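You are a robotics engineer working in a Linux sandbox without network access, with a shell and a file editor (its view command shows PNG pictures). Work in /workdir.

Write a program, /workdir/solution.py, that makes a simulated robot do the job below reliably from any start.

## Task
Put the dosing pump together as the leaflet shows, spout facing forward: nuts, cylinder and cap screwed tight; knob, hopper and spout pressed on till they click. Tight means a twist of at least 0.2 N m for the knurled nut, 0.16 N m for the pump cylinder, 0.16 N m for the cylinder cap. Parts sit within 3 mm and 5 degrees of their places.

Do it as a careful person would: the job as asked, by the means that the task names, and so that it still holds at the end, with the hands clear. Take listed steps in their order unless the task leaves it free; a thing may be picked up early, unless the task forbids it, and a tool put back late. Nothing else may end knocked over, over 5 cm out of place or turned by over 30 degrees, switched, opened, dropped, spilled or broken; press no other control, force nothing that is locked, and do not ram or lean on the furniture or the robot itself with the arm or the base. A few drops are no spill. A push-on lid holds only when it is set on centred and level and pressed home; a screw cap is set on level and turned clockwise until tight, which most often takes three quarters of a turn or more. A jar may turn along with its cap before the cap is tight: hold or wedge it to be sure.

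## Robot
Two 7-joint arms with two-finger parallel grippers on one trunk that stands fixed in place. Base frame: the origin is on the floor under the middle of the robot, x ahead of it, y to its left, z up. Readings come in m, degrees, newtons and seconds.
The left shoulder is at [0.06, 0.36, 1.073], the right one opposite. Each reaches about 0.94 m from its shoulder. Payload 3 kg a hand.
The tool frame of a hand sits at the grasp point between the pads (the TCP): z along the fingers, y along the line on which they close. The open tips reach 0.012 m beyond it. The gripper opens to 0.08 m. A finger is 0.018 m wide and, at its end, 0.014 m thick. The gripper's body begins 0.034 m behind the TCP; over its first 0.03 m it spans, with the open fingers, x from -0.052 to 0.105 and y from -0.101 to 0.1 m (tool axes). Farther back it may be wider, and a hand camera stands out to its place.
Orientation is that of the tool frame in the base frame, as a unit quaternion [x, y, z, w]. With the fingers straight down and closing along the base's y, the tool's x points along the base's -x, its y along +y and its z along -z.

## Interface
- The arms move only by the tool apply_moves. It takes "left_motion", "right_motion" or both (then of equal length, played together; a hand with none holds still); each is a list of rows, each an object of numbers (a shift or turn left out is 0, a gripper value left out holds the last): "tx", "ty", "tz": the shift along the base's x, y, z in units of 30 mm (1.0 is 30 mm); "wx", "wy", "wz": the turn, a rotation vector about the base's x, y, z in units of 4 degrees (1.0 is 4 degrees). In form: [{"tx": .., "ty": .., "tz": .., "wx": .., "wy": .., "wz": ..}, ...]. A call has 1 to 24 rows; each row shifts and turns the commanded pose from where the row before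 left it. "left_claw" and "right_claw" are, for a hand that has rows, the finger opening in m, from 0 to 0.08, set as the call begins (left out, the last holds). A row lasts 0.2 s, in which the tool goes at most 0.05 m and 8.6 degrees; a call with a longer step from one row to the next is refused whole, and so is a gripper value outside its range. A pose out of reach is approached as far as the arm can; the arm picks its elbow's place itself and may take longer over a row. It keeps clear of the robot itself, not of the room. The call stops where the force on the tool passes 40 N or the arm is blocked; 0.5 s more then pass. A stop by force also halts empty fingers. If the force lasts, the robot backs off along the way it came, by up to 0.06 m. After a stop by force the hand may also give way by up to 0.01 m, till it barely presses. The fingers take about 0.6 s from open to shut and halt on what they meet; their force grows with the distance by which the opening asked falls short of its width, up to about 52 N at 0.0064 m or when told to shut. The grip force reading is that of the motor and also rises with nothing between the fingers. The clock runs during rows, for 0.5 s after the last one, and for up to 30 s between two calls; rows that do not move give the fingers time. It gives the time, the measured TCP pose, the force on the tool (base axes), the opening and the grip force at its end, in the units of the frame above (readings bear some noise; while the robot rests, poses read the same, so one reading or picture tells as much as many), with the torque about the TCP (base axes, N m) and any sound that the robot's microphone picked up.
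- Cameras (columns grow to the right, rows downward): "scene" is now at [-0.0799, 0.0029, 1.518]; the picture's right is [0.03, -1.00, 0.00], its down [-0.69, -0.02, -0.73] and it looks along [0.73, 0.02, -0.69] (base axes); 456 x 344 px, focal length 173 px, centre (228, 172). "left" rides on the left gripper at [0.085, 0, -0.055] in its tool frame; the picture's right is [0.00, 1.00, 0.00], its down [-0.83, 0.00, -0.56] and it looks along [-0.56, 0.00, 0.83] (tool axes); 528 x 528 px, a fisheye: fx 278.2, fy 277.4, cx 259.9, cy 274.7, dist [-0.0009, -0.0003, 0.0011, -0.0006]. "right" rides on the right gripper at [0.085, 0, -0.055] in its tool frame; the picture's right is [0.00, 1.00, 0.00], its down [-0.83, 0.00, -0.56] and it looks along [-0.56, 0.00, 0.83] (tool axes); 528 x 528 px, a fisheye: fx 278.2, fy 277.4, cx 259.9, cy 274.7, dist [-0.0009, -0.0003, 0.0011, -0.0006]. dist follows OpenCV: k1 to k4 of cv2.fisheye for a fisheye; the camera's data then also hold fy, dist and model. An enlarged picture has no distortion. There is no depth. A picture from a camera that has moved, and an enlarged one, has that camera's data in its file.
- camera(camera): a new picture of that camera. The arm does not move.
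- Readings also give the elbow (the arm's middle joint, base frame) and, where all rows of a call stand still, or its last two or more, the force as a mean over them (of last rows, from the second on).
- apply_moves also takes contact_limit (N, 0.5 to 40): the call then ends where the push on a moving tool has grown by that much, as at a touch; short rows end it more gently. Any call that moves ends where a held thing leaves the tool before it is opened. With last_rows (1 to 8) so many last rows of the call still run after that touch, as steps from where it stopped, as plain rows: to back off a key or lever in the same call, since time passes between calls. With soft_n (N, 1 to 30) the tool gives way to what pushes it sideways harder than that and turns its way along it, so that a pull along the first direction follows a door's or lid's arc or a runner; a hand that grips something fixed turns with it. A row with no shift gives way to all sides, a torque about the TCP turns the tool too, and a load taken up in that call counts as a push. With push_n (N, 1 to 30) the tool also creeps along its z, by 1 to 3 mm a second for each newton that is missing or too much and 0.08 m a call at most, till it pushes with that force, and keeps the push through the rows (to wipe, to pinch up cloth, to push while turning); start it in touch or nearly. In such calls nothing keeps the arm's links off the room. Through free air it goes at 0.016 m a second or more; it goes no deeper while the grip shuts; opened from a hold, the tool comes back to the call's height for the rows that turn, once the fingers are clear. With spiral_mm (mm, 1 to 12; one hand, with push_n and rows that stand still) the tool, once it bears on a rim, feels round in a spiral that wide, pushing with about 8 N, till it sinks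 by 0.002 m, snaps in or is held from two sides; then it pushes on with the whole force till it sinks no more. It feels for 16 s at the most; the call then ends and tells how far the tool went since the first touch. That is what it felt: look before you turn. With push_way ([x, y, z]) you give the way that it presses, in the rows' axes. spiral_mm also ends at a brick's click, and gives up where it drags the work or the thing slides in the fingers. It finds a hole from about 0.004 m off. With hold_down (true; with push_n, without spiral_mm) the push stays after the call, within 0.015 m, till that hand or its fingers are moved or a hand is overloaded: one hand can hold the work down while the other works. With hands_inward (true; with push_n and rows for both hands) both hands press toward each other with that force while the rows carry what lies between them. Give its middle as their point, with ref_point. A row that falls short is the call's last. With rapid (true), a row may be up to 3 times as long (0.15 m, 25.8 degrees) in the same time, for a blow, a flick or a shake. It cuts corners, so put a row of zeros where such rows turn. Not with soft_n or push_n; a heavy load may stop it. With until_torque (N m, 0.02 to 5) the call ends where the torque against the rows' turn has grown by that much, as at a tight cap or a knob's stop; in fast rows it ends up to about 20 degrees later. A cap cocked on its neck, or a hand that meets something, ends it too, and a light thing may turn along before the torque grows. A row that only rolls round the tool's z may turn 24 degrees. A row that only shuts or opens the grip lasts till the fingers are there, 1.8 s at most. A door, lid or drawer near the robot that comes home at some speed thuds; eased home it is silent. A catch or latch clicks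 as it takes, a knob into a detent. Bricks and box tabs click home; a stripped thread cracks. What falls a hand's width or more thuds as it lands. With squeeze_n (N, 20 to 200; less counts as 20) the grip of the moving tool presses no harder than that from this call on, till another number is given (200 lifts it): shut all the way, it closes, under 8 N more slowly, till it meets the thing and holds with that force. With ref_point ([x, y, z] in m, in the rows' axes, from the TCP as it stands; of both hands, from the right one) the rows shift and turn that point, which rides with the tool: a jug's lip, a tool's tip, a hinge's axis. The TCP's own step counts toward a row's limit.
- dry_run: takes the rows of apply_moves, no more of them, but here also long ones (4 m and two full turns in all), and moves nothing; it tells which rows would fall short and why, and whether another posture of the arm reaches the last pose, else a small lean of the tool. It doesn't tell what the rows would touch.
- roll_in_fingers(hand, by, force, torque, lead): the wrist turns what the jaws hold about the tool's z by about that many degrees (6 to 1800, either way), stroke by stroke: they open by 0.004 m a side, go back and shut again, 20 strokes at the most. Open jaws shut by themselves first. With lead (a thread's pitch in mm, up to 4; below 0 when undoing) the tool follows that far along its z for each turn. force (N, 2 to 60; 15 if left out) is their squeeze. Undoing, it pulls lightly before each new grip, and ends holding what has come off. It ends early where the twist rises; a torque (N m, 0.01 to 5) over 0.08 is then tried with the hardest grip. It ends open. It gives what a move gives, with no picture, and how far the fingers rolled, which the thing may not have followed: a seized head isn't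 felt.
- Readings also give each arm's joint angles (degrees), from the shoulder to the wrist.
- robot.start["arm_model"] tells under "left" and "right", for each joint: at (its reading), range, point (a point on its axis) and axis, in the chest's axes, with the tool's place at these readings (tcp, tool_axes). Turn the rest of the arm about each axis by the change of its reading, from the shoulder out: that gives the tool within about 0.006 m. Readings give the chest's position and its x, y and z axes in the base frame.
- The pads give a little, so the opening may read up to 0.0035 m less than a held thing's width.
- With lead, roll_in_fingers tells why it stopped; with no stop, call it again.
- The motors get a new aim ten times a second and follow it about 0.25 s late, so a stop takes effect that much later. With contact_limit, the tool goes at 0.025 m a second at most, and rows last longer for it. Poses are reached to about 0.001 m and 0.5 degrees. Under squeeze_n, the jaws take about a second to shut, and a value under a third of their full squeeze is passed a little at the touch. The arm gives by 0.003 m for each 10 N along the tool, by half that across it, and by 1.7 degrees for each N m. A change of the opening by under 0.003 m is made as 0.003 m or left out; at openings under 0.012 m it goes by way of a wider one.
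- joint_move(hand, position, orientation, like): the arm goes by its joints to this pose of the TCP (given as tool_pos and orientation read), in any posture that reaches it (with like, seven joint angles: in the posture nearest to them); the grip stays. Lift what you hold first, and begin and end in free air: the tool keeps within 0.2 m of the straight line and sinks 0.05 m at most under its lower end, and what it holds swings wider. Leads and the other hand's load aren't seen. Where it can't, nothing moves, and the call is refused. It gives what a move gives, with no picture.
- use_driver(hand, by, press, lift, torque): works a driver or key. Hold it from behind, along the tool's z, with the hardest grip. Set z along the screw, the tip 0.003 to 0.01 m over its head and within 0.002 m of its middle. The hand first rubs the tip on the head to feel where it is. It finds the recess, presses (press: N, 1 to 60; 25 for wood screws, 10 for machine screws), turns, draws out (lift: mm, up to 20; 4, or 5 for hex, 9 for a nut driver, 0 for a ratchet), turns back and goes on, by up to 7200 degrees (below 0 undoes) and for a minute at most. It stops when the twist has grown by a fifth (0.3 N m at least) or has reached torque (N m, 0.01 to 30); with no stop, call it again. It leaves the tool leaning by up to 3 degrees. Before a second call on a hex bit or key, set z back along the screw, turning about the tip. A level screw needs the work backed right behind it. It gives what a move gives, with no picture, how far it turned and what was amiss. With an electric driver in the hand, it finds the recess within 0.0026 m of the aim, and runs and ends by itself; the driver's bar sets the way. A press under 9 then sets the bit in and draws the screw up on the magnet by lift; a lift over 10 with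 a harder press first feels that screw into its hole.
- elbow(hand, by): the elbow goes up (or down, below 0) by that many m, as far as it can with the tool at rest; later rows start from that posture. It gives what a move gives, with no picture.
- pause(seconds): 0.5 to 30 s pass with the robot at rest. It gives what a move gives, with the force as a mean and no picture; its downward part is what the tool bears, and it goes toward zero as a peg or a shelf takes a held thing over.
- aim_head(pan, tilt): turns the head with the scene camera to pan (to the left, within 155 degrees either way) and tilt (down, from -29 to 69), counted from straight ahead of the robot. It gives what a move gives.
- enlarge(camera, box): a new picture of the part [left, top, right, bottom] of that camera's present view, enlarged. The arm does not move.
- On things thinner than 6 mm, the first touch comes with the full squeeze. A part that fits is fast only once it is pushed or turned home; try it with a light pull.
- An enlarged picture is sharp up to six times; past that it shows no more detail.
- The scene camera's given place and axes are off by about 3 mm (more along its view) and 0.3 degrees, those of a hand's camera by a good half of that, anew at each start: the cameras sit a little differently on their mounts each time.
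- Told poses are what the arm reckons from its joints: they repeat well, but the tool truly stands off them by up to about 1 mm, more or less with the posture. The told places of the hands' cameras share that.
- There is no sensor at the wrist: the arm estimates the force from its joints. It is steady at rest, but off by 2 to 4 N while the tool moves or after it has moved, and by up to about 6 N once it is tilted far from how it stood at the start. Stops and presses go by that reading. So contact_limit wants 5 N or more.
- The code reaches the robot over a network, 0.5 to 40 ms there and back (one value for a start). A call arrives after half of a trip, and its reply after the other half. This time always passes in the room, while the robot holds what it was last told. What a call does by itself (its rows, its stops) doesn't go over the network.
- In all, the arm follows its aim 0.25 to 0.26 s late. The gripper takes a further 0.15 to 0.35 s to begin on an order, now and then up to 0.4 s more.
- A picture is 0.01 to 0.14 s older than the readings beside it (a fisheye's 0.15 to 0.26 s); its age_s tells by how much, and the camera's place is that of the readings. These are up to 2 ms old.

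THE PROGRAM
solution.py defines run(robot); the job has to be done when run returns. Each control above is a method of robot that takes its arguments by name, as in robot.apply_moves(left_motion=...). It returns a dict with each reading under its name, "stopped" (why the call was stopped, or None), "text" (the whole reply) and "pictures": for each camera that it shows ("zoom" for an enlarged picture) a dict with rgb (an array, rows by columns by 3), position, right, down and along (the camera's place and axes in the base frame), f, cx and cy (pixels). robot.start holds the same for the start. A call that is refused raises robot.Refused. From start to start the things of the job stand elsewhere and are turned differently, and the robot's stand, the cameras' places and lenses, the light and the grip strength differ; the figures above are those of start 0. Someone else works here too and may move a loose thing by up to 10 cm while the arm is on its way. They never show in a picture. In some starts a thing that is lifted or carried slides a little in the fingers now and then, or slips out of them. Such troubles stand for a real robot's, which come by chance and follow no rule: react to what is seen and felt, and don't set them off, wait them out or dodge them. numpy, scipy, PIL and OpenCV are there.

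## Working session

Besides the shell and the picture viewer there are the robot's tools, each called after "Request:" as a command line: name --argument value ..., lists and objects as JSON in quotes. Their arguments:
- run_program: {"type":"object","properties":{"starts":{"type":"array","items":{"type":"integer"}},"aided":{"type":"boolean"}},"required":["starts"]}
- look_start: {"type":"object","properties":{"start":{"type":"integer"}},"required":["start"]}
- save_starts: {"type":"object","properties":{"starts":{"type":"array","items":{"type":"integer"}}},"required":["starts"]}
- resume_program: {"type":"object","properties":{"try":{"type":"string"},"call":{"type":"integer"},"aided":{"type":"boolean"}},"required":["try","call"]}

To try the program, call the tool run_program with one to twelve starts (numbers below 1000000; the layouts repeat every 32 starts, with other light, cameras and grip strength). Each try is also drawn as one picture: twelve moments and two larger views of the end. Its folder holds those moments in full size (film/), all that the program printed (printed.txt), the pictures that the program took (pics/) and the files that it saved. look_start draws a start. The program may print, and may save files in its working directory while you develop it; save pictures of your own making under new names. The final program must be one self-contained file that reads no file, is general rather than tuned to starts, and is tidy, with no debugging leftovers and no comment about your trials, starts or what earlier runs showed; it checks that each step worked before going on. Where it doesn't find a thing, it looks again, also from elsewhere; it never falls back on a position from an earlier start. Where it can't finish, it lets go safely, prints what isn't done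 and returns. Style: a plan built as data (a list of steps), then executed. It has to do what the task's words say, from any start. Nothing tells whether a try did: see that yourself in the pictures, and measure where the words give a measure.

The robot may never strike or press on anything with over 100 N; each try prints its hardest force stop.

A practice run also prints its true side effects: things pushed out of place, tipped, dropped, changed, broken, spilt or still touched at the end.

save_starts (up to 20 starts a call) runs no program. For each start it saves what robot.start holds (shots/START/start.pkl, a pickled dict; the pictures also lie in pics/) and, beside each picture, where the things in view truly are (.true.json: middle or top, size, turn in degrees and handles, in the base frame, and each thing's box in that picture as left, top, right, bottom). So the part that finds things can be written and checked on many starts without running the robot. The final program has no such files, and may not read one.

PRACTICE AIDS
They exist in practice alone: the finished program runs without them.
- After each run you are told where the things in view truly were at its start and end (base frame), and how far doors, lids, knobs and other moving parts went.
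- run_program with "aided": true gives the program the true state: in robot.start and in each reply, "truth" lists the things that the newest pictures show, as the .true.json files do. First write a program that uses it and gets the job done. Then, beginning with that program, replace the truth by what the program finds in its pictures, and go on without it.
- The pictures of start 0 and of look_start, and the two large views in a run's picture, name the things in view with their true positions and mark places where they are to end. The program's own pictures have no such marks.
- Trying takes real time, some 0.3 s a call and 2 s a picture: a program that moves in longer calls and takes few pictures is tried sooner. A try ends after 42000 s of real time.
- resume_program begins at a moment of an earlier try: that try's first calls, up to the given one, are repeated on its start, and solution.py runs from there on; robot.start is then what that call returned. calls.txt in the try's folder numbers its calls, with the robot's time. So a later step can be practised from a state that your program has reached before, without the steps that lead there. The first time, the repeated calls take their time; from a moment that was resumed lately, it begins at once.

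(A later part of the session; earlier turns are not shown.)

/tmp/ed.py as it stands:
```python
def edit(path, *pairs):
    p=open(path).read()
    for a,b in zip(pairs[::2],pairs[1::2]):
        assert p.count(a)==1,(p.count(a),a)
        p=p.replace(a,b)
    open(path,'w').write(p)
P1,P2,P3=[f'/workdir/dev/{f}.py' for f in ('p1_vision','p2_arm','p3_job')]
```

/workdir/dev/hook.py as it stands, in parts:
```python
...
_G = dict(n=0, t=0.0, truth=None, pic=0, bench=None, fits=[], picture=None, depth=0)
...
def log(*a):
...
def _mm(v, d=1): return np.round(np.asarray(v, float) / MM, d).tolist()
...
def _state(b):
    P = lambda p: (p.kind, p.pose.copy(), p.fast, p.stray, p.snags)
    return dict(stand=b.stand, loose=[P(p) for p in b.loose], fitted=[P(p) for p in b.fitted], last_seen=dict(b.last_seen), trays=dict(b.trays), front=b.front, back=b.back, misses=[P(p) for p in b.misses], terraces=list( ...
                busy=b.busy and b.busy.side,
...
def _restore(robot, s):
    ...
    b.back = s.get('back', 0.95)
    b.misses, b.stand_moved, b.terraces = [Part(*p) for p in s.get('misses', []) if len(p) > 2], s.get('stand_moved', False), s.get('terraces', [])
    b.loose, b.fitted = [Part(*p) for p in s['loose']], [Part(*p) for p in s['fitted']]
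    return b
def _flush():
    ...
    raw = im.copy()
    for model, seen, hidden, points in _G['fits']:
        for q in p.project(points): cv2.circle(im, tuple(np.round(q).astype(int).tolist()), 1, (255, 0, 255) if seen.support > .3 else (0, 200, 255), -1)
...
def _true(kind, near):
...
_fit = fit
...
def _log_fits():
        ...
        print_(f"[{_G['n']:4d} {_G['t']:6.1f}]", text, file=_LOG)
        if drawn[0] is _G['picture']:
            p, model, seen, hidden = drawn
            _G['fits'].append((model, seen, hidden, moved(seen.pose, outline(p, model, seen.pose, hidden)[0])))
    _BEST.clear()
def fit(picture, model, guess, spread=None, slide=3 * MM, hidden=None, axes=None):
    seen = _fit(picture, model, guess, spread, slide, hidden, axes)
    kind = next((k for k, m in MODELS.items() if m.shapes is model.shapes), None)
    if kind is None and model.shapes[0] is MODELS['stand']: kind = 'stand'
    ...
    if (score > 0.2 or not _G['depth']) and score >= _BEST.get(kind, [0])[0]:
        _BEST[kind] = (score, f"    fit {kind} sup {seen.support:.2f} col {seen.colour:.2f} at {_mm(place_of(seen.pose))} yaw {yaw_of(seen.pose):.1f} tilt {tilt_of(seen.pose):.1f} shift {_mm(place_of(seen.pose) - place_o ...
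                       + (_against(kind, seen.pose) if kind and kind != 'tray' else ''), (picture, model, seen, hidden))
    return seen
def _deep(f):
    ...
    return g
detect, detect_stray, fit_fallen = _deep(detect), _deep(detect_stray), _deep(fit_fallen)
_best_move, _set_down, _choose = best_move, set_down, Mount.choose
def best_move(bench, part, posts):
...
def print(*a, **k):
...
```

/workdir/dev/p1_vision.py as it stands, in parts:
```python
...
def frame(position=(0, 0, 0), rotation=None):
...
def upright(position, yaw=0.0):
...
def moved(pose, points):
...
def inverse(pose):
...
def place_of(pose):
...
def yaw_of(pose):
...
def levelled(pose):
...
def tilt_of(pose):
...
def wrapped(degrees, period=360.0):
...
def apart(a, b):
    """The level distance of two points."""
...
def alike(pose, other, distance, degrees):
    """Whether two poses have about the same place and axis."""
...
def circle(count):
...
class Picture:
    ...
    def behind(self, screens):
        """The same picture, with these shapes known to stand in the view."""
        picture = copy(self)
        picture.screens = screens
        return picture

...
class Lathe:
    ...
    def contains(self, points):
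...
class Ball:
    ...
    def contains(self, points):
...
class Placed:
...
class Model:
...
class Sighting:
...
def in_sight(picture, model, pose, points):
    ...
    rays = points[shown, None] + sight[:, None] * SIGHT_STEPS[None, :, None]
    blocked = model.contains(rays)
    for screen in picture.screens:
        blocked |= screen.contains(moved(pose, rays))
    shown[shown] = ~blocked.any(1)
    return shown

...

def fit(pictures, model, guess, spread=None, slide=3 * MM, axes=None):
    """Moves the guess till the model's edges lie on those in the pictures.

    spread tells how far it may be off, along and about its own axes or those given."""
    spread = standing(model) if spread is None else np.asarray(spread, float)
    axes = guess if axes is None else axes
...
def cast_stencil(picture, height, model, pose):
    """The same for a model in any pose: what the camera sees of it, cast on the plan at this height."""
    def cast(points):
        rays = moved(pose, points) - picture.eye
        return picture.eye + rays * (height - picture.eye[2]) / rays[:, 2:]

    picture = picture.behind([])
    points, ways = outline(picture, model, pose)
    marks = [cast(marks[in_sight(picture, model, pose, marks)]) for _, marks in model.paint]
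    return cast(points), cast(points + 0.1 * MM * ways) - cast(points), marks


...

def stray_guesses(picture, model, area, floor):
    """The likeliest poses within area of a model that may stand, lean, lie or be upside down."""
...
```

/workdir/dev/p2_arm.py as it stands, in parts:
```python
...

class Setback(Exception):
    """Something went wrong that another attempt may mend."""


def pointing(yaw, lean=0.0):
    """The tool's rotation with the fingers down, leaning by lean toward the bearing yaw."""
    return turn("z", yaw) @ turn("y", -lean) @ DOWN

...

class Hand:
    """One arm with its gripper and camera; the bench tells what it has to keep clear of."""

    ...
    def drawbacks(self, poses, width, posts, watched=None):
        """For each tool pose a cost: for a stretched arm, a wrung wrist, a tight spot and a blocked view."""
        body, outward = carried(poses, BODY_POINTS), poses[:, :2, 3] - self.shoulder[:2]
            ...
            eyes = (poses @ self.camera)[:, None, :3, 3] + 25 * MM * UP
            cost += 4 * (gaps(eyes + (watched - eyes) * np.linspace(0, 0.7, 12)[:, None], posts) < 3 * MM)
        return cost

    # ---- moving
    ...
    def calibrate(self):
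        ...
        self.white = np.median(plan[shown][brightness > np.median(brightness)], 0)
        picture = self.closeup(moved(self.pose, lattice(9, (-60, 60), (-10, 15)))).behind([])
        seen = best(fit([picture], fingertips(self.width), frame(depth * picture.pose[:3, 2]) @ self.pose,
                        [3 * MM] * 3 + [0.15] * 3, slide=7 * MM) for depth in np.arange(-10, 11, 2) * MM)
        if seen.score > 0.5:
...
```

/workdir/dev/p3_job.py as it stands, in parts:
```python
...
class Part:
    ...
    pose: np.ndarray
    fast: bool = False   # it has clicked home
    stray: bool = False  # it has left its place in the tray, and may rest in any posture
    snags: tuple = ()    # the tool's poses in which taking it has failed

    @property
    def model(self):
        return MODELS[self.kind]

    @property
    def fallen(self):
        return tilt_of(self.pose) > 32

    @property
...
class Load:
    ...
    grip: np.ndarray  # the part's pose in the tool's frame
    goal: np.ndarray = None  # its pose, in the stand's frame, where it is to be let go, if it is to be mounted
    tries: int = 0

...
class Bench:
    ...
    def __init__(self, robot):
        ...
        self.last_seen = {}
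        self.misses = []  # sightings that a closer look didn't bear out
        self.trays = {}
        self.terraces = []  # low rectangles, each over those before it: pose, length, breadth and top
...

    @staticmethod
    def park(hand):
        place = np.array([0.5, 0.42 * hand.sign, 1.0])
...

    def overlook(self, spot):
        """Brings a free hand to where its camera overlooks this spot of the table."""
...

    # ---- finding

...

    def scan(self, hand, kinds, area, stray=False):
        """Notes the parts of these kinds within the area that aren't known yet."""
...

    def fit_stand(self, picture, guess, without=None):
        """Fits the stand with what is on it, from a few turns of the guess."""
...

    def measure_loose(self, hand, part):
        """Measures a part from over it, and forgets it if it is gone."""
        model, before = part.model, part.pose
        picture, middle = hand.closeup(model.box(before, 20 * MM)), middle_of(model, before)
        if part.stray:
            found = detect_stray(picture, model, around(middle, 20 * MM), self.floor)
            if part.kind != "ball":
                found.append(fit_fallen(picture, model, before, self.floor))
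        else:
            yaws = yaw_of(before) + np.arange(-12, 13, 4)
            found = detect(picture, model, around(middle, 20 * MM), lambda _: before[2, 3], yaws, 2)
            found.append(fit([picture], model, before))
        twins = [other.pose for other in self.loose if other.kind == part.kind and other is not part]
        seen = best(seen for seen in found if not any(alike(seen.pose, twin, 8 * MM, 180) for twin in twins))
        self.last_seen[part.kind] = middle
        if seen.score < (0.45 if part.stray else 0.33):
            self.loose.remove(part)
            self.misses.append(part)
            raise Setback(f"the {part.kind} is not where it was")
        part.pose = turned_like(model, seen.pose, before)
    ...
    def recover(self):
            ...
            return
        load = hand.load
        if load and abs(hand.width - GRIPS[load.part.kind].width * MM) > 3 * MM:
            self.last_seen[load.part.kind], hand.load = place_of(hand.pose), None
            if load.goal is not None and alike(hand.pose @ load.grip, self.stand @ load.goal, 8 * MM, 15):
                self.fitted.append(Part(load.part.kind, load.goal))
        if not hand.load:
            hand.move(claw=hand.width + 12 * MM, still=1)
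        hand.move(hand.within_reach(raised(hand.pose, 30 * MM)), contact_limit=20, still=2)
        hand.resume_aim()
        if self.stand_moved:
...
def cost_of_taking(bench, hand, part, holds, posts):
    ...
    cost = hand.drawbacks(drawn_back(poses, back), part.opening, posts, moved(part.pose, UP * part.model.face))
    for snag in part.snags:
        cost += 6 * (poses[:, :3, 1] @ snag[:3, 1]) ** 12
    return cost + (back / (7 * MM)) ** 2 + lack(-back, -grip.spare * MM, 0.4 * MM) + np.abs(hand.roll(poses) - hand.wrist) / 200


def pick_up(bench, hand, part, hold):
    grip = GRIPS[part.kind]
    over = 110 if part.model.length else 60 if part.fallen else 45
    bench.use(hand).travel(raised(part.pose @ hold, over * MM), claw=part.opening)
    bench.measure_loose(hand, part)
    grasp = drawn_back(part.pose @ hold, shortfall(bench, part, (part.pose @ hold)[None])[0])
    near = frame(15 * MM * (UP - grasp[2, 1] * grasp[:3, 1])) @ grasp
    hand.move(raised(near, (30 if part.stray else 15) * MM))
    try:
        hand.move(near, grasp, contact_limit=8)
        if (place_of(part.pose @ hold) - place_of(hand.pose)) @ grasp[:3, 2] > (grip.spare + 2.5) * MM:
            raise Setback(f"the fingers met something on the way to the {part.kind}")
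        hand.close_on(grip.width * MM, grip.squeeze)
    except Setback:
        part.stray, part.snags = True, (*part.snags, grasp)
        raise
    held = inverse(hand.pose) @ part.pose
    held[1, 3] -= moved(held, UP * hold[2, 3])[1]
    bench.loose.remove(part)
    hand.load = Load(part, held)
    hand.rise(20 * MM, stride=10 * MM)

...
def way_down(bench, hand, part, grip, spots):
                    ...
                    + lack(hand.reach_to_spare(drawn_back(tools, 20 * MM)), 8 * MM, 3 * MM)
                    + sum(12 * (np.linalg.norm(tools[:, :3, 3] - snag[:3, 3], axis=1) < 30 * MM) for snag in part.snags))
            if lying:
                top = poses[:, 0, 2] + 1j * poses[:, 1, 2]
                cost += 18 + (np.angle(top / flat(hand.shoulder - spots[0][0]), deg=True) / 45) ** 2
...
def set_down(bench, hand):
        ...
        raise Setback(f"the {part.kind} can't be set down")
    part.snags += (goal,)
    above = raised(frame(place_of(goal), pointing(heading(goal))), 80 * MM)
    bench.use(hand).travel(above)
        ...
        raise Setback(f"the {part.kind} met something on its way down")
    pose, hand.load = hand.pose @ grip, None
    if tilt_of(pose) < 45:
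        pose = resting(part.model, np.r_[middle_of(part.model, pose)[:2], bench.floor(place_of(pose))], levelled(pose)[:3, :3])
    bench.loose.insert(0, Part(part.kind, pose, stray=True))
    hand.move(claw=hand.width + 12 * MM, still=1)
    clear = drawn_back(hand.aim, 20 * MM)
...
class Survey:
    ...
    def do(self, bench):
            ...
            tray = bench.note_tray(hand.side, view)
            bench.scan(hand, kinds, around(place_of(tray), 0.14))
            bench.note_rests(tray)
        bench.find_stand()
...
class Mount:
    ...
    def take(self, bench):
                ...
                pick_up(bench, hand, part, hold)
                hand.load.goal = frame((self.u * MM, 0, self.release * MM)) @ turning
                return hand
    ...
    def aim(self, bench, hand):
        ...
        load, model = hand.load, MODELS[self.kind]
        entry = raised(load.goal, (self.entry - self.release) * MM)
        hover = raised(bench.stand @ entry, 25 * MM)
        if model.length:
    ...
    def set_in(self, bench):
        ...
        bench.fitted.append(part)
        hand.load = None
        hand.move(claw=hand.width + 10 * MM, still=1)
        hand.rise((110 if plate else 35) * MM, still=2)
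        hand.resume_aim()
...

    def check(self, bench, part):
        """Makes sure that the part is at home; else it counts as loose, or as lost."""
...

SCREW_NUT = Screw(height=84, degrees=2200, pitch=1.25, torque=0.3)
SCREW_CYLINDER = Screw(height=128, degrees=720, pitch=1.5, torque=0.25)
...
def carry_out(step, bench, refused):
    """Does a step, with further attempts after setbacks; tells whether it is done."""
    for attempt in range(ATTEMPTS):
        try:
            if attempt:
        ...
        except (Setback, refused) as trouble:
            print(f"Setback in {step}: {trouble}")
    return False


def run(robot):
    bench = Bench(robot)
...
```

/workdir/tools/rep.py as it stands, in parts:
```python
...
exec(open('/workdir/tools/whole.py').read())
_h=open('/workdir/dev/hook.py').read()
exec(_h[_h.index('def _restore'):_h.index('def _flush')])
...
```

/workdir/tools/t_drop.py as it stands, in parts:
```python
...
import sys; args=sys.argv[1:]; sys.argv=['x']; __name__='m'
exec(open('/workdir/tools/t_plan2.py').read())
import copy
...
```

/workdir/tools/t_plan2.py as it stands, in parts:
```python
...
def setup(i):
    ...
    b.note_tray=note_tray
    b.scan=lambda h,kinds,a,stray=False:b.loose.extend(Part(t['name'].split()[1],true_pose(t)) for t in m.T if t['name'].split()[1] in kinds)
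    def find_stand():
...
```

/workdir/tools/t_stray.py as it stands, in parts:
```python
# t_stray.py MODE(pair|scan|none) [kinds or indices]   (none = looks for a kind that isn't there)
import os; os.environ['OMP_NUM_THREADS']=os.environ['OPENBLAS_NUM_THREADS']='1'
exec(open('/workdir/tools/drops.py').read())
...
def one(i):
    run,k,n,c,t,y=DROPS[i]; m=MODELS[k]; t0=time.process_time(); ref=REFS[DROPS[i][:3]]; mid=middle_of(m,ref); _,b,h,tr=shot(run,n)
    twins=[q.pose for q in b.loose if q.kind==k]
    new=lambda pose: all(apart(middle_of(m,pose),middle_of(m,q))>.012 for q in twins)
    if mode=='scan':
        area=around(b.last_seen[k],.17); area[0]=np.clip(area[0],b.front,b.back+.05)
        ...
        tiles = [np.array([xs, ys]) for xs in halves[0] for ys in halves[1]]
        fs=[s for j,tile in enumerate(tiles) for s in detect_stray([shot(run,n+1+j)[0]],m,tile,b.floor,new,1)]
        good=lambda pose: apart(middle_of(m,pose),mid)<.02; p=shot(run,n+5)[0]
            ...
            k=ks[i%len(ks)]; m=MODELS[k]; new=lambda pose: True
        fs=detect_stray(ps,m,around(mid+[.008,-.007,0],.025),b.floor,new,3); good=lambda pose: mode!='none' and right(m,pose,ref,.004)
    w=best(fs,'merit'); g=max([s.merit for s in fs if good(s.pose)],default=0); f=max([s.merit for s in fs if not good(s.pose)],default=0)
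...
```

```bash
cd /workdir && cat > /tmp/e1.py <<'EOF'
exec(open('/workdir/tools/ed.py').read())
edit(P1,
'''    blocked = model.contains(rays)
    for screen in picture.screens:
        blocked |= screen.contains(moved(pose, rays))
    shown[shown] = ~blocked.any(1)
''','''    blocked, rays = model.contains(rays), moved(pose, rays)
    for screen in picture.screens:
        blocked |= screen.contains(rays)
    shown[shown] = ~blocked.any(1)
''',
'''        """The same picture, with these shapes known to stand in the view."""
        picture = copy(self)
        picture.screens = screens
''','''        """The same picture, with these further shapes known to stand in the view."""
        picture = copy(self)
        picture.screens = self.screens + screens
''',
'''    picture = picture.behind([])
    points, ways = outline''','''    picture = copy(picture)
    picture.screens = []
    points, ways = outline''',
'''    @property
    def squat(self):''','''    @property
    def size(self):
        return max(self.height, self.length, 2 * self.breadth)

    @property
    def squat(self):''',
'''    @property
    def merit(self):
        return self.evidence * min(1.0, self.colour / 0.75)
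''','''    @property
    def merit(self):
        return self.evidence * min(1.0, self.colour / 0.75)

    def proves(self, model, share=1.0):
        """Whether there is enough evidence, or this share of it, for a thing of the model's size."""
        return self.merit > share * 0.45 * model.size / MM
''')
edit(P2,
'''class Setback(Exception):
    """Something went wrong that another attempt may mend."""
''','''class Setback(Exception):
    """Something went wrong that another attempt may mend."""


class Lost(Exception):
    """A part can't be found anywhere."""
''',
'''        picture = self.closeup(moved(self.pose, lattice(9, (-60, 60), (-10, 15)))).behind([])
''','''        picture = self.closeup(moved(self.pose, lattice(9, (-60, 60), (-10, 15))))
        picture.screens = []
''',
'''            cost += 4 * (gaps(eyes + (watched - eyes) * np.linspace(0, 0.7, 12)[:, None], posts) < 3 * MM)
        return cost
''','''            cost += 4 * (gaps(eyes + (watched - eyes) * np.linspace(0, 0.7, 12)[:, None], posts) < 3 * MM)
        return cost + sum(resemblance(poses, snag) for snag in self.bench.snags[-3:])
''',
'''        """For each tool pose a cost: for a stretched arm, a wrung wrist, a tight spot and a blocked view."""''',
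'''        """A cost for each tool pose: for a stretched arm, a wrung wrist, tight spots, a blocked view, past setbacks."""''',
'''class Hand:
    """One arm''','''def resemblance(poses, snag):
    """The cost of tool poses that are like one in which something went wrong."""
    near = np.linalg.norm(poses[:, :2, 3] - snag[:2, 3], axis=1) < 30 * MM
    cosines = (poses[:, :3, :3] * snag[:3, :3]).sum(1)
    return near * (1.5 + 2.5 * cosines[:, 1] ** 12 + 2 * np.maximum(cosines[:, 0], 0) ** 12)


class Hand:
    """One arm''')

p=open(P3).read()
a=p.index('    def overlook(self, spot):'); b=p.index('    # ---- finding')
p=p[:a]+'''    def free_hand(self, spot):
        return self.use(min(self.hands, key=lambda hand: apart(hand.shoulder, spot) + bool(hand.load) - 0.1 * (hand is self.busy)))

    def lookouts(self, near):
        """Brings a camera over this spot first and then over all the others; after that, again from the side."""
        others = [(x, y) for x in (0.66, 0.84) for y in (-0.45, -0.2, 0.05, 0.3, 0.55)]
        for swing in (0, 90):
            for spot in [near[:2]] + sorted(others, key=lambda spot: apart(spot, near)):
                hand = self.free_hand(spot)
                rotation = pointing(-swing * hand.sign)
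                way = spot + 0.04 * rotation[:2, 0] - hand.shoulder[:2]
                way *= min(1.0, 0.76 / np.linalg.norm(way))
                hand.travel(frame((*hand.shoulder[:2] + way, 1.01), rotation), claw=0.08)
                yield hand, around(spot, 0.17)

'''+p[b:]
a=p.index('    def scan(self, hand, kinds'); b=p.index('    def fit_stand(')
p=p[:a]+'''    def tiles(self, hand, area, models, margin):
        """Pictures that show these models anywhere in the area, each with its share of the area."""
        area[0] = np.clip(area[0], self.front, self.back + 0.05)
        if models[0].length:
            return [(hand.view(), area)]
        heights = np.array([TABLE, TRAY + max(model.height for model in models)]) / MM
        halves = [[(low, (low + high) / 2), ((low + high) / 2, high)] for low, high in area]
        tiles = [np.array([xs, ys]) for xs in halves[0] for ys in halves[1]]
        return [(hand.closeup(lattice(*(tile + (-margin, margin)) / MM, heights)), tile) for tile in tiles]

    def note_parts(self, hand, kinds, tray):
        """Notes the parts of these kinds that stand in a tray."""
        tiles = self.tiles(hand, around(place_of(tray), 0.14), [MODELS[kind] for kind in kinds], 20 * MM)
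        for kind in kinds:
            floor = (lambda _: TRAY + 12 * MM) if kind == "gasket" else self.floor
            sightings = [seen for picture, tile in tiles for seen in detect(picture, MODELS[kind], tile, floor)]
            for seen in sorted(sightings, key=lambda seen: -seen.score - 0.25 * self.in_tray(seen.pose[:, 3], 20 * MM)):
                face, posts = moved(seen.pose, UP * MODELS[kind].face), self.posts()
                sight = np.linspace(face, tiles[0][0].eye, 60)
                if seen.score > 0.3 and gaps(sight, posts[posts[:, 3] > face[2] - 6 * MM]) > 3 * MM and self.missing(kind):
                    self.loose.append(Part(kind, seen.pose))

    def screens(self, place, reach, without=None):
        """The known things within reach of a place, as shapes that may hide others."""
        things = [Placed(part.model, part.pose) for part in self.loose if part is not without]
        things += [] if self.stand is None else [Placed(self.assembly(), self.stand)]
        return [thing for thing in things if apart(place_of(thing.pose), place) < reach + thing.shape.size]

    def detect_unknown(self, pictures, model, area, count):
        """Sightings of a model in any posture within the area, in the room that the known things leave free."""
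        screens, posts = self.screens(area.mean(1), (np.ptp(area, axis=1).max() + model.size) / 2), self.posts()
        return detect_stray([picture.behind(screens) for picture in pictures], model, area, self.floor,
                            lambda pose: gaps(middle_of(model, pose)[None], posts) > 0, count)

    def suspects(self, kind):
        """What looks like a part of this kind from each of the lookouts."""
        model = MODELS[kind]
        for hand, area in self.lookouts(self.last_seen.get(kind, (0.76, 0.35 if model.length else -0.25))):
            sightings = [seen for picture, tile in self.tiles(hand, area, [model], model.size / 2 + 10 * MM)
                         for seen in self.detect_unknown([picture], model, tile, 2) if seen.proves(model, 0.4)]
            for _ in range(3):
                if sightings:
                    pose = best(sightings, "merit").pose
                    sightings = [seen for seen in sightings if apart(*map(partial(middle_of, model), (seen.pose, pose))) > 15 * MM]
                    yield Part(kind, pose, doubted=True)

    def examine(self, part):
        """Looks at a doubted part from two sides, and either measures it or forgets it."""
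        model, middle = part.model, middle_of(part.model, part.pose)
        hand, top = self.free_hand(middle), np.r_[middle[:2], self.floor(middle) + model.height + model.length / 3]
        poses = np.array([hand.within_reach(frame(top + over * MM * UP, pointing(yaw)))
                          for over in (45, 85, 130) for yaw in range(0, 360, 15)])
        costs = hand.drawbacks(poses, 0.08, self.posts(part), middle) + poses[:, 2, 3] / (30 * MM)
        pictures = []
        for _ in range(2):
            pose = poses[np.argmin(costs + np.abs(hand.roll(poses) - hand.wrist) / 150)]
            hand.travel(pose, claw=0.08)
            pictures.append(hand.closeup(middle + circle(8) * (model.size / 2 + 35 * MM)))
            costs += 3 * (1 + poses[:, :3, 0] @ pose[:3, 0]) ** 2
        self.loose.remove(part)
        seen = best(self.detect_unknown(pictures, model, around(middle, 30 * MM), 3), "merit")
        if seen.proves(model):
            plumb = tilt_of(seen.pose) < (1.5 if model.length else 5)
            self.loose.insert(0, Part(part.kind, erected(model, seen.pose) if plumb else seen.pose, stray=True))

    def find(self, kind):
        """A loose part of this kind. Doubts are cleared first, and while one is missing the table is searched."""
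        for part in [part for part in self.loose if part.doubted]:
            self.last_seen[part.kind] = middle_of(part.model, part.pose)
            self.examine(part)
        suspects = self.suspects(kind)
        while self.missing(kind):
            suspect = next(suspects, None)
            if suspect is None:
                raise Lost(f"a {kind} is nowhere to be seen")
            self.loose.append(suspect)
            self.examine(suspect)
        return next(part for part in self.loose if part.kind == kind)

    def lose(self, kind, pose):
        """Notes that a part has gone from this pose, and may have fallen."""
        middle = middle_of(MODELS[kind], pose)
        below = resting(MODELS[kind], np.r_[middle[:2], self.floor(middle)], levelled(pose)[:3, :3])
        self.loose.insert(0, Part(kind, below, doubted=True))

'''+p[b:]
a=p.index('    def measure_loose('); b=p.index('    @staticmethod\n    def measure_load')
p=p[:a]+'''    def measure_loose(self, hand, part):
        """Measures a part from over it."""
        model, before = part.model, part.pose
        picture, middle = hand.closeup(model.box(before, 20 * MM)), middle_of(model, before)
        if part.stray:
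            seen = fit([picture.behind(self.screens(middle, model.size / 2, part))], model.all_over(), before,
                       (2 * MM, 2 * MM, 0.2 * MM, 0.2, 0.2, 1), 3 * MM, frame(middle))
            found = seen.proves(model, 0.4)
        else:
            yaws = yaw_of(before) + np.arange(-12, 13, 4)
            seen = best(detect(picture, model, around(middle, 20 * MM), lambda _: before[2, 3], yaws, 2)
                        + [fit([picture], model, before)])
            seen.pose[2, 3], found = before[2, 3], seen.score > 0.33
        pose = turned_like(model, seen.pose, before)
        if not found or apart(middle, middle_of(model, pose)) > 8 * MM or np.linalg.norm(difference(before, pose)[1]) > 14:
            raise Setback(f"the {part.kind} is not where it was")
        part.pose = pose

'''+p[b:]
open(P3,'w').write(p)
edit(P1,'''def stray_guesses(''','''def erected(model, pose):
    """The pose, set upright about the model's middle."""
    return upright(middle_of(model, pose) - UP * model.height / 2, yaw_of(pose))


def stray_guesses(''')
edit(P3,
'''    fast: bool = False   # it has clicked home
    stray: bool = False  # it has left its place in the tray, and may rest in any posture
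    snags: tuple = ()    # the tool's poses in which taking it has failed
''','''    fast: bool = False     # it has clicked home
    stray: bool = False    # it has left its place in the tray, and may rest in any posture
    doubted: bool = False  # its pose is only a guess
''',
'''    goal: np.ndarray = None  # its pose, in the stand's frame, where it is to be let go, if it is to be mounted
''','''    goal: np.ndarray = None  # its pose at home, in the stand's frame, if it is to be mounted
''',
'''        self.misses = []  # sightings that a closer look didn't bear out
''','''        self.snags = []  # the tool's poses at the setbacks of the present step
''',
'''        load = hand.load
        if load and abs(hand.width - GRIPS[load.part.kind].width * MM) > 3 * MM:
            self.last_seen[load.part.kind], hand.load = place_of(hand.pose), None
            if load.goal is not None and alike(hand.pose @ load.grip, self.stand @ load.goal, 8 * MM, 15):
                self.fitted.append(Part(load.part.kind, load.goal))
''','''        load = hand.load
        self.snags.append(hand.pose)
        if load and abs(hand.width - GRIPS[load.part.kind].width * MM) > 3 * MM:
            pose, hand.load = hand.pose @ load.grip, None
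            if load.goal is not None and alike(pose, self.stand @ load.goal, 30 * MM, 20):
                self.fitted.append(Part(load.part.kind, load.goal))
            else:
                self.lose(load.part.kind, pose)
''',
'''    for snag in part.snags:
        cost += 6 * (poses[:, :3, 1] @ snag[:3, 1]) ** 12
''','',
'''    bench.measure_loose(hand, part)
    grasp = drawn_back(part.pose @ hold, shortfall(bench, part, (part.pose @ hold)[None])[0])
    near = frame(15 * MM * (UP - grasp[2, 1] * grasp[:3, 1])) @ grasp
    hand.move(raised(near, (30 if part.stray else 15) * MM))
    try:
        hand.move(near, grasp, contact_limit=8)
        if (place_of(part.pose @ hold) - place_of(hand.pose)) @ grasp[:3, 2] > (grip.spare + 2.5) * MM:
            raise Setback(f"the fingers met something on the way to the {part.kind}")
        hand.close_on(grip.width * MM, grip.squeeze)
    except Setback:
        part.stray, part.snags = True, (*part.snags, grasp)
        raise
''','''    part.doubted = True
    bench.measure_loose(hand, part)
    grasp = drawn_back(part.pose @ hold, shortfall(bench, part, (part.pose @ hold)[None])[0])
    near = frame(15 * MM * (UP - grasp[2, 1] * grasp[:3, 1])) @ grasp
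    hand.move(raised(near, (30 if part.stray else 15) * MM))
    hand.move(near, grasp, contact_limit=8)
    if (place_of(part.pose @ hold) - place_of(hand.pose)) @ grasp[:3, 2] > (grip.spare + 2.5) * MM:
        raise Setback(f"the fingers met something on the way to the {part.kind}")
    hand.close_on(grip.width * MM, grip.squeeze)
''',
'''def pick_up(bench, hand, part, hold):
''','''def pick_up(bench, hand, part, hold):
    """Takes a part up; if that fails, its pose is in doubt."""
''',
'''3 * MM)
                    + sum(12 * (np.linalg.norm(tools[:, :3, 3] - snag[:3, 3], axis=1) < 30 * MM) for snag in part.snags))
''','''3 * MM))
''',
'''    part.snags += (goal,)
''','',
'''    pose, hand.load = hand.pose @ grip, None
    if tilt_of(pose) < 45:
        pose = resting(part.model, np.r_[middle_of(part.model, pose)[:2], bench.floor(place_of(pose))], levelled(pose)[:3, :3])
    bench.loose.insert(0, Part(part.kind, pose, stray=True))
''','''    hand.load = None
    bench.loose.insert(0, Part(part.kind, hand.pose @ grip, doubted=True))
''',
'''        bench.loose.remove(part)
        bench.misses.append(part)
''','''        part.doubted = True
''',
'''            bench.scan(hand, kinds, around(place_of(tray), 0.14))
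''','''            bench.note_parts(hand, kinds, tray)
''',
'''frame((self.u * MM, 0, self.release * MM)) @ turning''','''frame((self.u * MM, 0, self.home * MM)) @ turning''',
'''(self.entry - self.release) * MM)
        hover''','''(self.entry - self.home) * MM)
        hover''')
p=open(P3).read()
a=p.index('    def check(self, bench, part):'); b=p.index('SCREW_NUT =')
p=p[:a]+'''    def locate(self, bench, part, hand=None):
        """Where the part sits on the stand, at a second look if need be; if it isn't there, it counts as fallen."""
        for _ in range(2):
            hand = hand or hand_over(bench, part, self.entry + 30, 0.08, 70 if part.model.length else 0)[0]
            seen = bench.inspect(hand, part)
            if seen is not None:
                return seen
            bench.snags.append(hand.pose)
            hand = None
        bench.fitted.remove(part)
        bench.lose(self.kind, bench.stand @ part.pose)
        raise Setback(f"the {self.kind} is not at its place")

    def check(self, bench, part):
        """Makes sure that the part is at home; one that only has to be set in is else taken out again."""
        seen = self.locate(bench, part, bench.busy)
        if moved(seen, part.spine())[:, 2].max() > TABLE + (self.home + self.slack) * MM:
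            if not self.finish:
                bench.fitted.remove(part)
                bench.loose.insert(0, Part(self.kind, seen))
            raise Setback(f"the {self.kind} sits too high")
        if part.model.nozzle and abs(wrapped(yaw_of(seen) - yaw_of(bench.stand))) > 5:
            raise Setback(f"the {self.kind} doesn't face forward")

    def do(self, bench):
        part = next((part for part in bench.fitted if part.kind == self.kind and abs(part.pose[0, 3] - self.u * MM) < MM), None)
        if part is None:
            part = self.set_in(bench)
        else:
            self.locate(bench, part)
        for action in self.finish:
            action.do(bench, part)
        self.check(bench, part)


'''+p[b:]
open(P3,'w').write(p)
edit(P3,'''    for attempt in range(ATTEMPTS):
        try:''','''    bench.snags.clear()
    for attempt in range(ATTEMPTS):
        try:''',
'''            print(f"Setback in {step}: {trouble}")
''','''            print(f"Setback in {step}: {trouble}")
        except Lost as trouble:
            print(f"Giving up {step}: {trouble}")
            break
''')
EOF
python3 /tmp/e1.py && grep -n "misses\|\.snags\|overlook\|\.scan\|last_seen" dev/p3_job.py
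```

```text
145:        self.last_seen = {}
146:        self.snags = []  # the tool's poses at the setbacks of the present step
284:        for hand, area in self.lookouts(self.last_seen.get(kind, (0.76, 0.35 if model.length else -0.25))):
315:            self.last_seen[part.kind] = middle_of(part.model, part.pose)
430:        self.snags.append(hand.pose)
957:            bench.snags.append(hand.pose)
1012:    bench.snags.clear()
```

```bash
cd /workdir && cat > /tmp/e2.py <<'EOF'
exec(open('/workdir/tools/ed.py').read())
H='/workdir/dev/hook.py'
edit(H,
"p.fast, p.stray, p.snags)","p.fast, p.stray, p.doubted)",
"misses=[P(p) for p in b.misses], ","snags=list(b.snags), ",
"b.misses, b.stand_moved, b.terraces = [Part(*p) for p in s.get('misses', []) if len(p) > 2], s.get","b.snags, b.stand_moved, b.terraces = s.get('snags', []), s.get",
"b.loose, b.fitted = [Part(*p) for p in s['loose']], [Part(*p) for p in s['fitted']]","b.loose, b.fitted = ([Part(*p[:4], len(p) > 4 and p[4] is True) for p in s[k]] for k in ('loose', 'fitted'))",
"    for model, seen, hidden, points in _G['fits']:","    for model, seen, points in _G['fits']:",
"""        if drawn[0] is _G['picture']:
            p, model, seen, hidden = drawn
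            _G['fits'].append((model, seen, hidden, moved(seen.pose, outline(p, model, seen.pose, hidden)[0])))
""","""        p, model, seen = drawn
        if _G['picture'] is not None and p.rgb is _G['picture'].rgb:
            _G['fits'].append((model, seen, moved(seen.pose, outline(p, model, seen.pose)[0])))
""",
"""def fit(picture, model, guess, spread=None, slide=3 * MM, hidden=None, axes=None):
    seen = _fit(picture, model, guess, spread, slide, hidden, axes)
""","""def fit(pictures, model, guess, spread=None, slide=3 * MM, axes=None):
    seen = _fit(pictures, model, guess, spread, slide, axes)
    if _G['depth'] >= 10: return seen
    picture = pictures[-1]
""",
"""col {seen.colour:.2f} at""","""col {seen.colour:.2f} m {seen.merit:.0f} at""",
"(picture, model, seen, hidden))","(picture, model, seen))",
"""detect, detect_stray, fit_fallen = _deep(detect), _deep(detect_stray), _deep(fit_fallen)
""","""detect = _deep(detect)
_detect_stray = detect_stray
def _true_stray(kind, model, pose):
    c = moved(pose, (0, -0.0205 if kind == 'spout' else 0, model.height / 2))
    t = _true(kind, c)
    return '| no truth' if t is None else f"| err {_mm(c - t['centre'], 0)} tilt {t.get('tilt')}"
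def detect_stray(pictures, model, area, floor, is_new, count):
    _G['depth'] += 10; t = _time.process_time()
    try: found = _detect_stray(pictures, model, area, floor, is_new, count)
    finally: _G['depth'] -= 10
    kind, seen = next(k for k, m in MODELS.items() if m is model), best(found, 'merit')
    if found:
        log(f"    fit stray {kind} x{len(pictures)} m {sorted((round(s.merit) for s in found), reverse=True)} sup {seen.support:.2f} col {seen.colour:.2f} mid {_mm(middle_of(model, seen.pose), 0)} tilt {tilt_of(seen.pose):.0f}",
            _true_stray(kind, model, seen.pose), f"cpu {_time.process_time() - t:.1f}")
        _G['fits'].append((model, seen, moved(seen.pose, outline(pictures[-1], model, seen.pose)[0])))
    return found
""")
EOF
python3 /tmp/e2.py && tools/dev.sh && cat > /tmp/e3.py <<'EOF'
exec(open('/workdir/tools/ed.py').read())
T='/workdir/tools/t_stray.py'
edit(T,
"    twins=[q.pose for q in b.loose if q.kind==k]\n","    b.loose=[q for q in b.loose if not (q.kind==k and apart(middle_of(m,q.pose),mid)<.01)]\n",
"    new=lambda pose: all(apart(middle_of(m,pose),middle_of(m,q))>.012 for q in twins)\n","",
"detect_stray([shot(run,n+1+j)[0]],m,tile,b.floor,new,1)","b.detect_unknown([shot(run,n+1+j)[0]],m,tile,int(os.environ.get('N',2)))",
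"fs=detect_stray(ps,m,around(mid+[.008,-.007,0],.025),b.floor,new,3)","fs=b.detect_unknown(ps,m,around(mid+[.008,-.007,0],.03),3)")
edit('/workdir/tools/t_plan2.py',
"b.scan=lambda h,kinds,a,stray=False:","b.examine=lambda p:setattr(p,'doubted',False) or setattr(p,'stray',True)\n    b.note_parts=lambda h,kinds,a:")
EOF
python3 /tmp/e3.py; timeout 200 python3 tools/t_plan2.py 0 8 13 21; cat dev/x17.py
```

```text
0 t596 cpu9 n1 (0.644, -0.018, 60) reach8(hopp) roll32(cap) ground37(gask) gap1(spou) spou:r10=11
8 t706 cpu13 n3 (0.686, 0.105, 129) reach7(bloc) roll32(nut) ground36(cap) gap0(spou) bloc:l-10=9 cove:l0=43 [mv cove t0 l l0 w20 =0] spou:r0=13
13 t621 cpu9 n2 (0.694, 0.041, -52) reach8(Brin) roll32(nut) ground37(gask) gap-1(spou)
21 t652 cpu8 n2 (0.648, 0.137, 131) reach15(cap) roll32(nut) ground37(gask) gap2(spou) spou:r0=13
# practice experiment: tip every part out of the hand, then let the program's recovery take it again
def _truth_of(kind, near):
    ts = [t for t in _G['truth'] or [] if kind in t['name'].split()[-1]]
    return min(ts, key=lambda t: apart(t['centre'], near)) if ts else None
def _run(robot):
    bench = Bench(robot); _G['bench'] = bench
    Survey().do(bench); 
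    rng = np.random.default_rng(int(abs(bench.stand[0, 3]) * 1e6))
    BringNear().do(bench)
    kinds = list(rng.permutation(KINDS))
    for kind in kinds[:COUNT]:
        step = next(s for s in _FULL[2:] if s.kind == kind)
        log(f'=== step {_FULL.index(step)}: test {kind}')
        try:
            hand = step.take(bench)
            start = hand.aim.copy(); plate = MODELS[kind].length > 0
            way = place_of(bench.stand)[:2] - start[:2, 3]; way /= np.linalg.norm(way)
            top = frame((*(way * rng.uniform(0.0, 0.07 if plate else 0.12)), 0.07)) @ start
            hand.move(raised(start, 0.07), top)
            if not plate:
                out = start[:2, 3] - hand.shoulder[:2]; bearing = np.degrees(np.arctan2(out[1], out[0])) + rng.uniform(-60, 60)
                hand.move(frame(place_of(top), turn('z', bearing) @ turn('y', -rng.uniform(25, 40)) @ turn('z', -bearing) @ top[:3, :3]))
            hand.move(claw=hand.width + 14 * MM, still=2)
            hand.move(top)
        except (Setback, robot.Refused) as e:
            print('before', kind, str(e)[:60])
        t0, told = _G['t'], False
        for attempt in range(6):
            try:
                bench.recover()
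                if bench.busy.load: set_down(bench, bench.busy)
                if not told:
                    part = bench.find(kind); t = _truth_of(kind, middle_of(part.model, part.pose)); told = True
                    print('DROP', kind, f'seen tilt {tilt_of(part.pose):.0f}', t and (t['tilt'], t['centre']), f'{_G["t"] - t0:.0f}s')
                hand = step.take(bench)
                hand.rise(0.05, still=2); bench.measure_load(hand)
                t = _truth_of(kind, place_of(hand.pose))
                print('  HELD', kind, f'{_G["t"] - t0:.0f}s', t and t['tilt'])
                set_down(bench, hand)
                break
            except (Setback, robot.Refused) as e:
                print('  setback', str(e)[:70])
        else:
            print('  FAILED', kind)
KINDS = ['seat', 'nut', 'cylinder', 'piston', 'cap', 'knob', 'hopper', 'spout', 'gasket']; COUNT = 6
```

```bash
cd /workdir && timeout 570 python3 tools/t_stray.py scan
```

```text
3 ball 162: true 0 false 3 best @0 err [-216.  177.    0.] col 0.98
17 cap 35: true -13 false 17 best @89 err [-161.   -3.    3.] col 0.36
6 cylinder 90: true 0 false 43 best @164 err [-62.  20.  24.] col 0.93
45 cylinder 90: true 0 false 53 best @176 err [-71.  17.  21.] col 0.86
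44 nut 53: true 0 false 68 best @178 err [42. 39.  0.] col 0.65
49/54 right; cpu 9.7s each
ok: 2bal:32/0 23bal:12/3 24bal:16/-4 27bal:19/1 28bal:11/-2 38bal:18/6 41bal:32/4 42bal:26/0 54bal:12/10 8cap:38/0 33cap:155/32 47cap:124/50 15cyl:169/27 31cyl:197/17 55cyl:244/19 10hop:145/-0 19hop:171/3 35hop:104/-0 49hop:151/0 56hop:112/-0 9kno:60/0 18kno:78/1 34kno:9/3 48kno:84/13 4nut:54/-0 5nut:108/3 13nut:26/-0 14nut:30/-0 25nut:92/5 29nut:66/-0 30nut:54/5 43nut:62/1 7pis:100/45 16pis:104/39 32pis:138/-8 46pis:128/53 0sea:78/47 1sea:32/15 21sea:60/58 22sea:85/0 26sea:69/0 39sea:87/1 40sea:99/55 51sea:101/0 52sea:102/7 11spo:72/28 20spo:79/-0 36spo:81/-0 50spo:135/6
```

View /tmp/m.png

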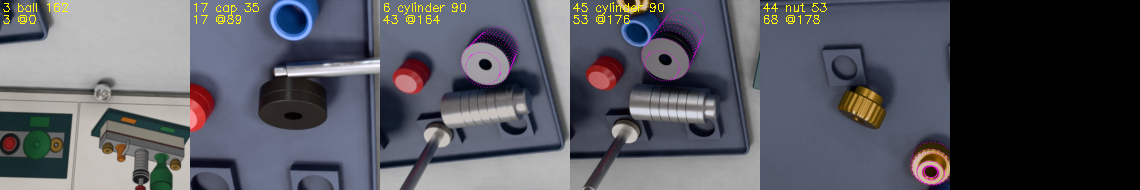

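```bash
cd /workdir && cat > /tmp/d.py <<'EOF'
exec(open('/workdir/tools/drops.py').read())
REFS=pickle.load(open('/workdir/data/refs.pkl','rb'))
ims=[]
for i in (6,45):
    run,k,n,c,t,y=DROPS[i]; m=MODELS[k]; ref=REFS[DROPS[i][:3]]; mid=middle_of(m,ref); _,b,h,tr=shot(run,n)
    area=around(b.last_seen[k],.17); area[0]=np.clip(area[0],b.front,b.back+.05)
    halves = [[(low, (low + high) / 2), ((low + high) / 2, high)] for low, high in area]
    tiles = [np.array([xs, ys]) for xs in halves[0] for ys in halves[1]]
    print(i,mid,area.ravel())
    for j,tile in enumerate(tiles):
        if not ((tile[:,0]-.02<mid[:2])&(mid[:2]<tile[:,1]+.02)).all(): continue
        p=shot(run,n+1+j)[0].behind(b.screens(tile.mean(1),.13))
        s=fit_freely([p],m,ref); print(' tile',j,'true',round(s.merit),round(s.colour,2),'gap',gaps(mid[None],b.posts()))
        im=None
        for g in stray_guesses(p,m,tile,b.floor):
            s=fit_freely([p],m,g); print('   ',np.round((middle_of(m,g)-mid)*1e3),round(tilt_of(g)),round(tilt_of(inverse(g)@ref)),round(s.merit))
            if tilt_of(g)>80: im=draw(p,m,g,im)
        ims.append(label(im,str(i),400))
sheet(ims,3)
EOF
python3 /tmp/d.py
```

```text
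6 [ 0.813 -0.203  0.76 ] [ 0.563  0.903 -0.259  0.081]
 tile 2 true 113 0.83 gap 0.016869258937832882
    [95.  6. 18.] 0 90 -69
    [-75.  27.  23.] 0 90 -7
    [-49.  12.  23.] 0 90 -46
    [ 85. -47.   7.] 65 151 -91
    [-56. 102.   7.] 65 29 -65
    [-21.  -9.   2.] 90 136 -60
    [-31.   8.   2.] 90 82 -26
45 [ 0.775 -0.133  0.76 ] [ 0.525  0.863 -0.176  0.164]
 tile 2 true 206 0.92 gap 0.013920469364023236
    [-79.  23.  23.] 0 90 0
    [-27.  42.  23.] 0 90 -13
    [ 93. -30.  18.] 0 90 -91
    [-79.  72.   7.] 65 100 -34
    [ 31. 107.   7.] 65 27 -47
    [-79.  71.  -3.] 90 80 -28
    [-26. -14.   2.] 90 123 -53
```

View /tmp/m.png

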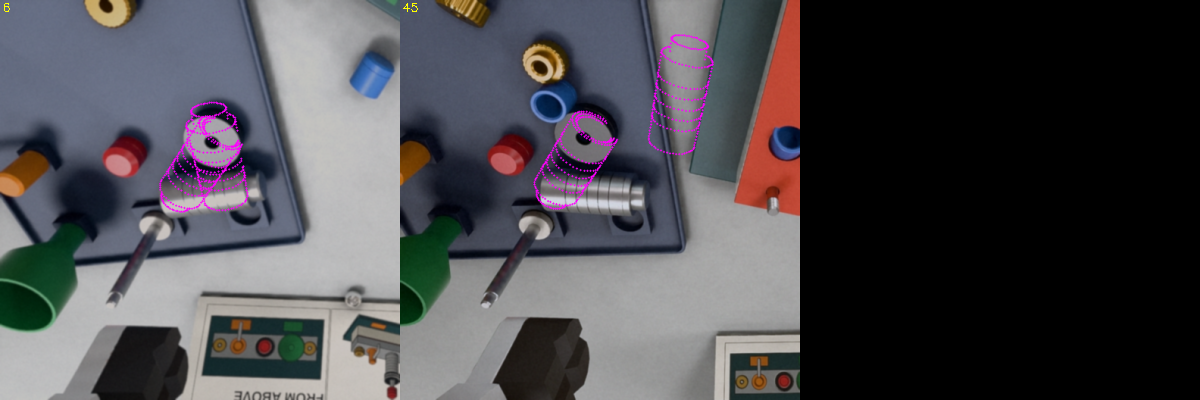

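```bash
cd /workdir && cat > tools/t_guess.py <<'EOF'
# guess stage only: is there a guess near the reference?
import os; os.environ['OMP_NUM_THREADS']=os.environ['OPENBLAS_NUM_THREADS']='1'
exec(open('/workdir/tools/drops.py').read())
cv2.setNumThreads(1)
from multiprocessing import Pool
REFS=pickle.load(open('/workdir/data/refs.pkl','rb'))
V=0
def cast_stencil(picture, height, model, pose):
    def cast(points):
        rays = moved(pose, points) - picture.eye
        return picture.eye + rays * (height - picture.eye[2]) / rays[:, 2:]
    picture = copy(picture); picture.screens = []
    points, ways = outline(picture, replace(model,shapes=[s for s in model.shapes if not isinstance(s,Rim)]) if V&1 else model, pose)
    marks = [marks[in_sight(picture, model, pose, marks)] for _, marks in model.paint]
    if V&2 and not model.squat: 
        points, ways = np.vstack([points,marks[0]]), np.vstack([ways,np.tile(UP,(len(marks[0]),1))])
    return cast(points), cast(points + 0.1 * MM * ways) - cast(points), [cast(m) for m in marks]
def one(a):
    global V; i,V=a
    run,k,n,c,t,y=DROPS[i]; m=MODELS[k]; ref=REFS[DROPS[i][:3]]; mid=middle_of(m,ref); _,b,h,tr=shot(run,n)
    area=around(b.last_seen[k],.17); area[0]=np.clip(area[0],b.front,b.back+.05)
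    halves = [[(low, (low + high) / 2), ((low + high) / 2, high)] for low, high in area]
    tiles = [np.array([xs, ys]) for xs in halves[0] for ys in halves[1]]
    def hit(p,tile):
        gs=stray_guesses(p,m,tile,b.floor)
        return min([round(max(apart(middle_of(m,g),mid)/.001, min(tilt_of(inverse(g)@ref),180-tilt_of(inverse(g)@ref))/3)) for g in gs],default=99)
    a=min([hit(shot(run,n+1+j)[0],tile) for j,tile in enumerate(tiles) if ((tile[:,0]<mid[:2])&(mid[:2]<tile[:,1])).all()],default=-1)
    return f"{i}{k[:3]}{t}:{a}/{hit(shot(run,n+5)[0],around(mid+[.008,-.007,0],.03))}/{hit(shot(run,n+6)[0],around(mid+[.008,-.007,0],.03))}"
ids=[i for i,d in sorted(enumerate(DROPS),key=lambda d:d[1][1]) if d[:3] in REFS and d[1] in sys.argv[1].split(',')]
with Pool(2) as P:
    for v in eval(sys.argv[2]): print(v,' '.join(P.map(one,[(i,v) for i in ids],1)),flush=True)
EOF
timeout 570 python3 tools/t_guess.py cylinder,piston,hopper,spout "(0,1,2,3)"
```

```text
0 6cyl90:23/2/5 15cyl0:5/1/2 31cyl0:2/2/1 45cyl90:30/5/1 55cyl0:0/0/0 10hop0:1/1/1 19hop71:2/2/3 35hop0:1/1/1 49hop67:1/1/1 56hop0:1/1/0 7pis96:3/3/4 16pis84:6/5/3 32pis89:6/7/2 46pis0:6/6/7 11spo90:2/1/1 20spo90:1/2/1 36spo90:0/0/0 50spo90:1/1/1
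1 6cyl90:5/2/4 15cyl0:5/1/2 31cyl0:2/2/1 45cyl90:2/1/1 55cyl0:0/0/0 10hop0:1/1/1 19hop71:2/2/3 35hop0:1/1/1 49hop67:1/1/1 56hop0:1/1/0 7pis96:3/2/3 16pis84:5/4/3 32pis89:6/7/3 46pis0:6/6/7 11spo90:2/1/1 20spo90:1/2/1 36spo90:0/0/0 50spo90:1/1/1
2 6cyl90:5/2/4 15cyl0:5/1/2 31cyl0:2/2/1 45cyl90:6/1/1 55cyl0:0/0/0 10hop0:1/1/1 19hop71:2/2/2 35hop0:1/1/1 49hop67:1/1/1 56hop0:1/1/0 7pis96:3/3/3 16pis84:5/5/3 32pis89:1/4/2 46pis0:6/6/7 11spo90:2/1/1 20spo90:2/2/1 36spo90:0/0/0 50spo90:1/1/2
3 6cyl90:5/2/4 15cyl0:5/1/2 31cyl0:2/2/1 45cyl90:2/1/1 55cyl0:0/0/0 10hop0:1/1/1 19hop71:2/2/2 35hop0:1/1/1 49hop67:1/1/1 56hop0:1/1/0 7pis96:3/3/3 16pis84:5/4/3 32pis89:1/6/3 46pis0:6/6/7 11spo90:2/1/1 20spo90:2/2/1 36spo90:0/0/0 50spo90:1/1/2
```

```bash
cd /workdir && cat > /tmp/e4.py <<'EOF'
exec(open('/workdir/tools/ed.py').read())
edit(P1,
'''    """The same for a model in any pose: what the camera sees of it, cast on the plan at this height."""
''','''    """The same for a model in any pose: what the camera sees of it, cast on the plan at this height.

    A slender part shows streaks of light and shade along its axis, which count as edges too."""
''',
'''    marks = [cast(marks[in_sight(picture, model, pose, marks)]) for _, marks in model.paint]
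    return cast(points), cast(points + 0.1 * MM * ways) - cast(points), marks
''','''    coat = model.paint[0][1][in_sight(picture, model, pose, model.paint[0][1])]
    if not model.squat:
        points, ways = np.vstack([points, coat]), np.vstack([ways, 0 * coat + UP])
    return cast(points), cast(points + 0.1 * MM * ways) - cast(points), [cast(coat)]
''')
EOF
python3 /tmp/e4.py; timeout 280 python3 tools/t_stray.py scan cylinder,piston; timeout 280 python3 tools/t_stray.py pair cylinder,piston,cap,44
```

```text
9/9 right; cpu 15.9s each
ok: 6cyl:115/43 15cyl:169/-0 31cyl:197/14 45cyl:209/53 55cyl:244/19 7pis:100/38 16pis:104/84 32pis:139/56 46pis:128/56
44 nut 53: true 0 false 11 best @52 err [ 3. -3. -8.] col 0.65
13/14 right; cpu 9.3s each
ok: 8cap:51/0 17cap:120/11 33cap:195/42 47cap:134/29 6cyl:143/-23 15cyl:208/-15 31cyl:244/-1 45cyl:192/131 55cyl:244/-35 7pis:122/72 16pis:141/0 32pis:135/19 46pis:120/-6
```

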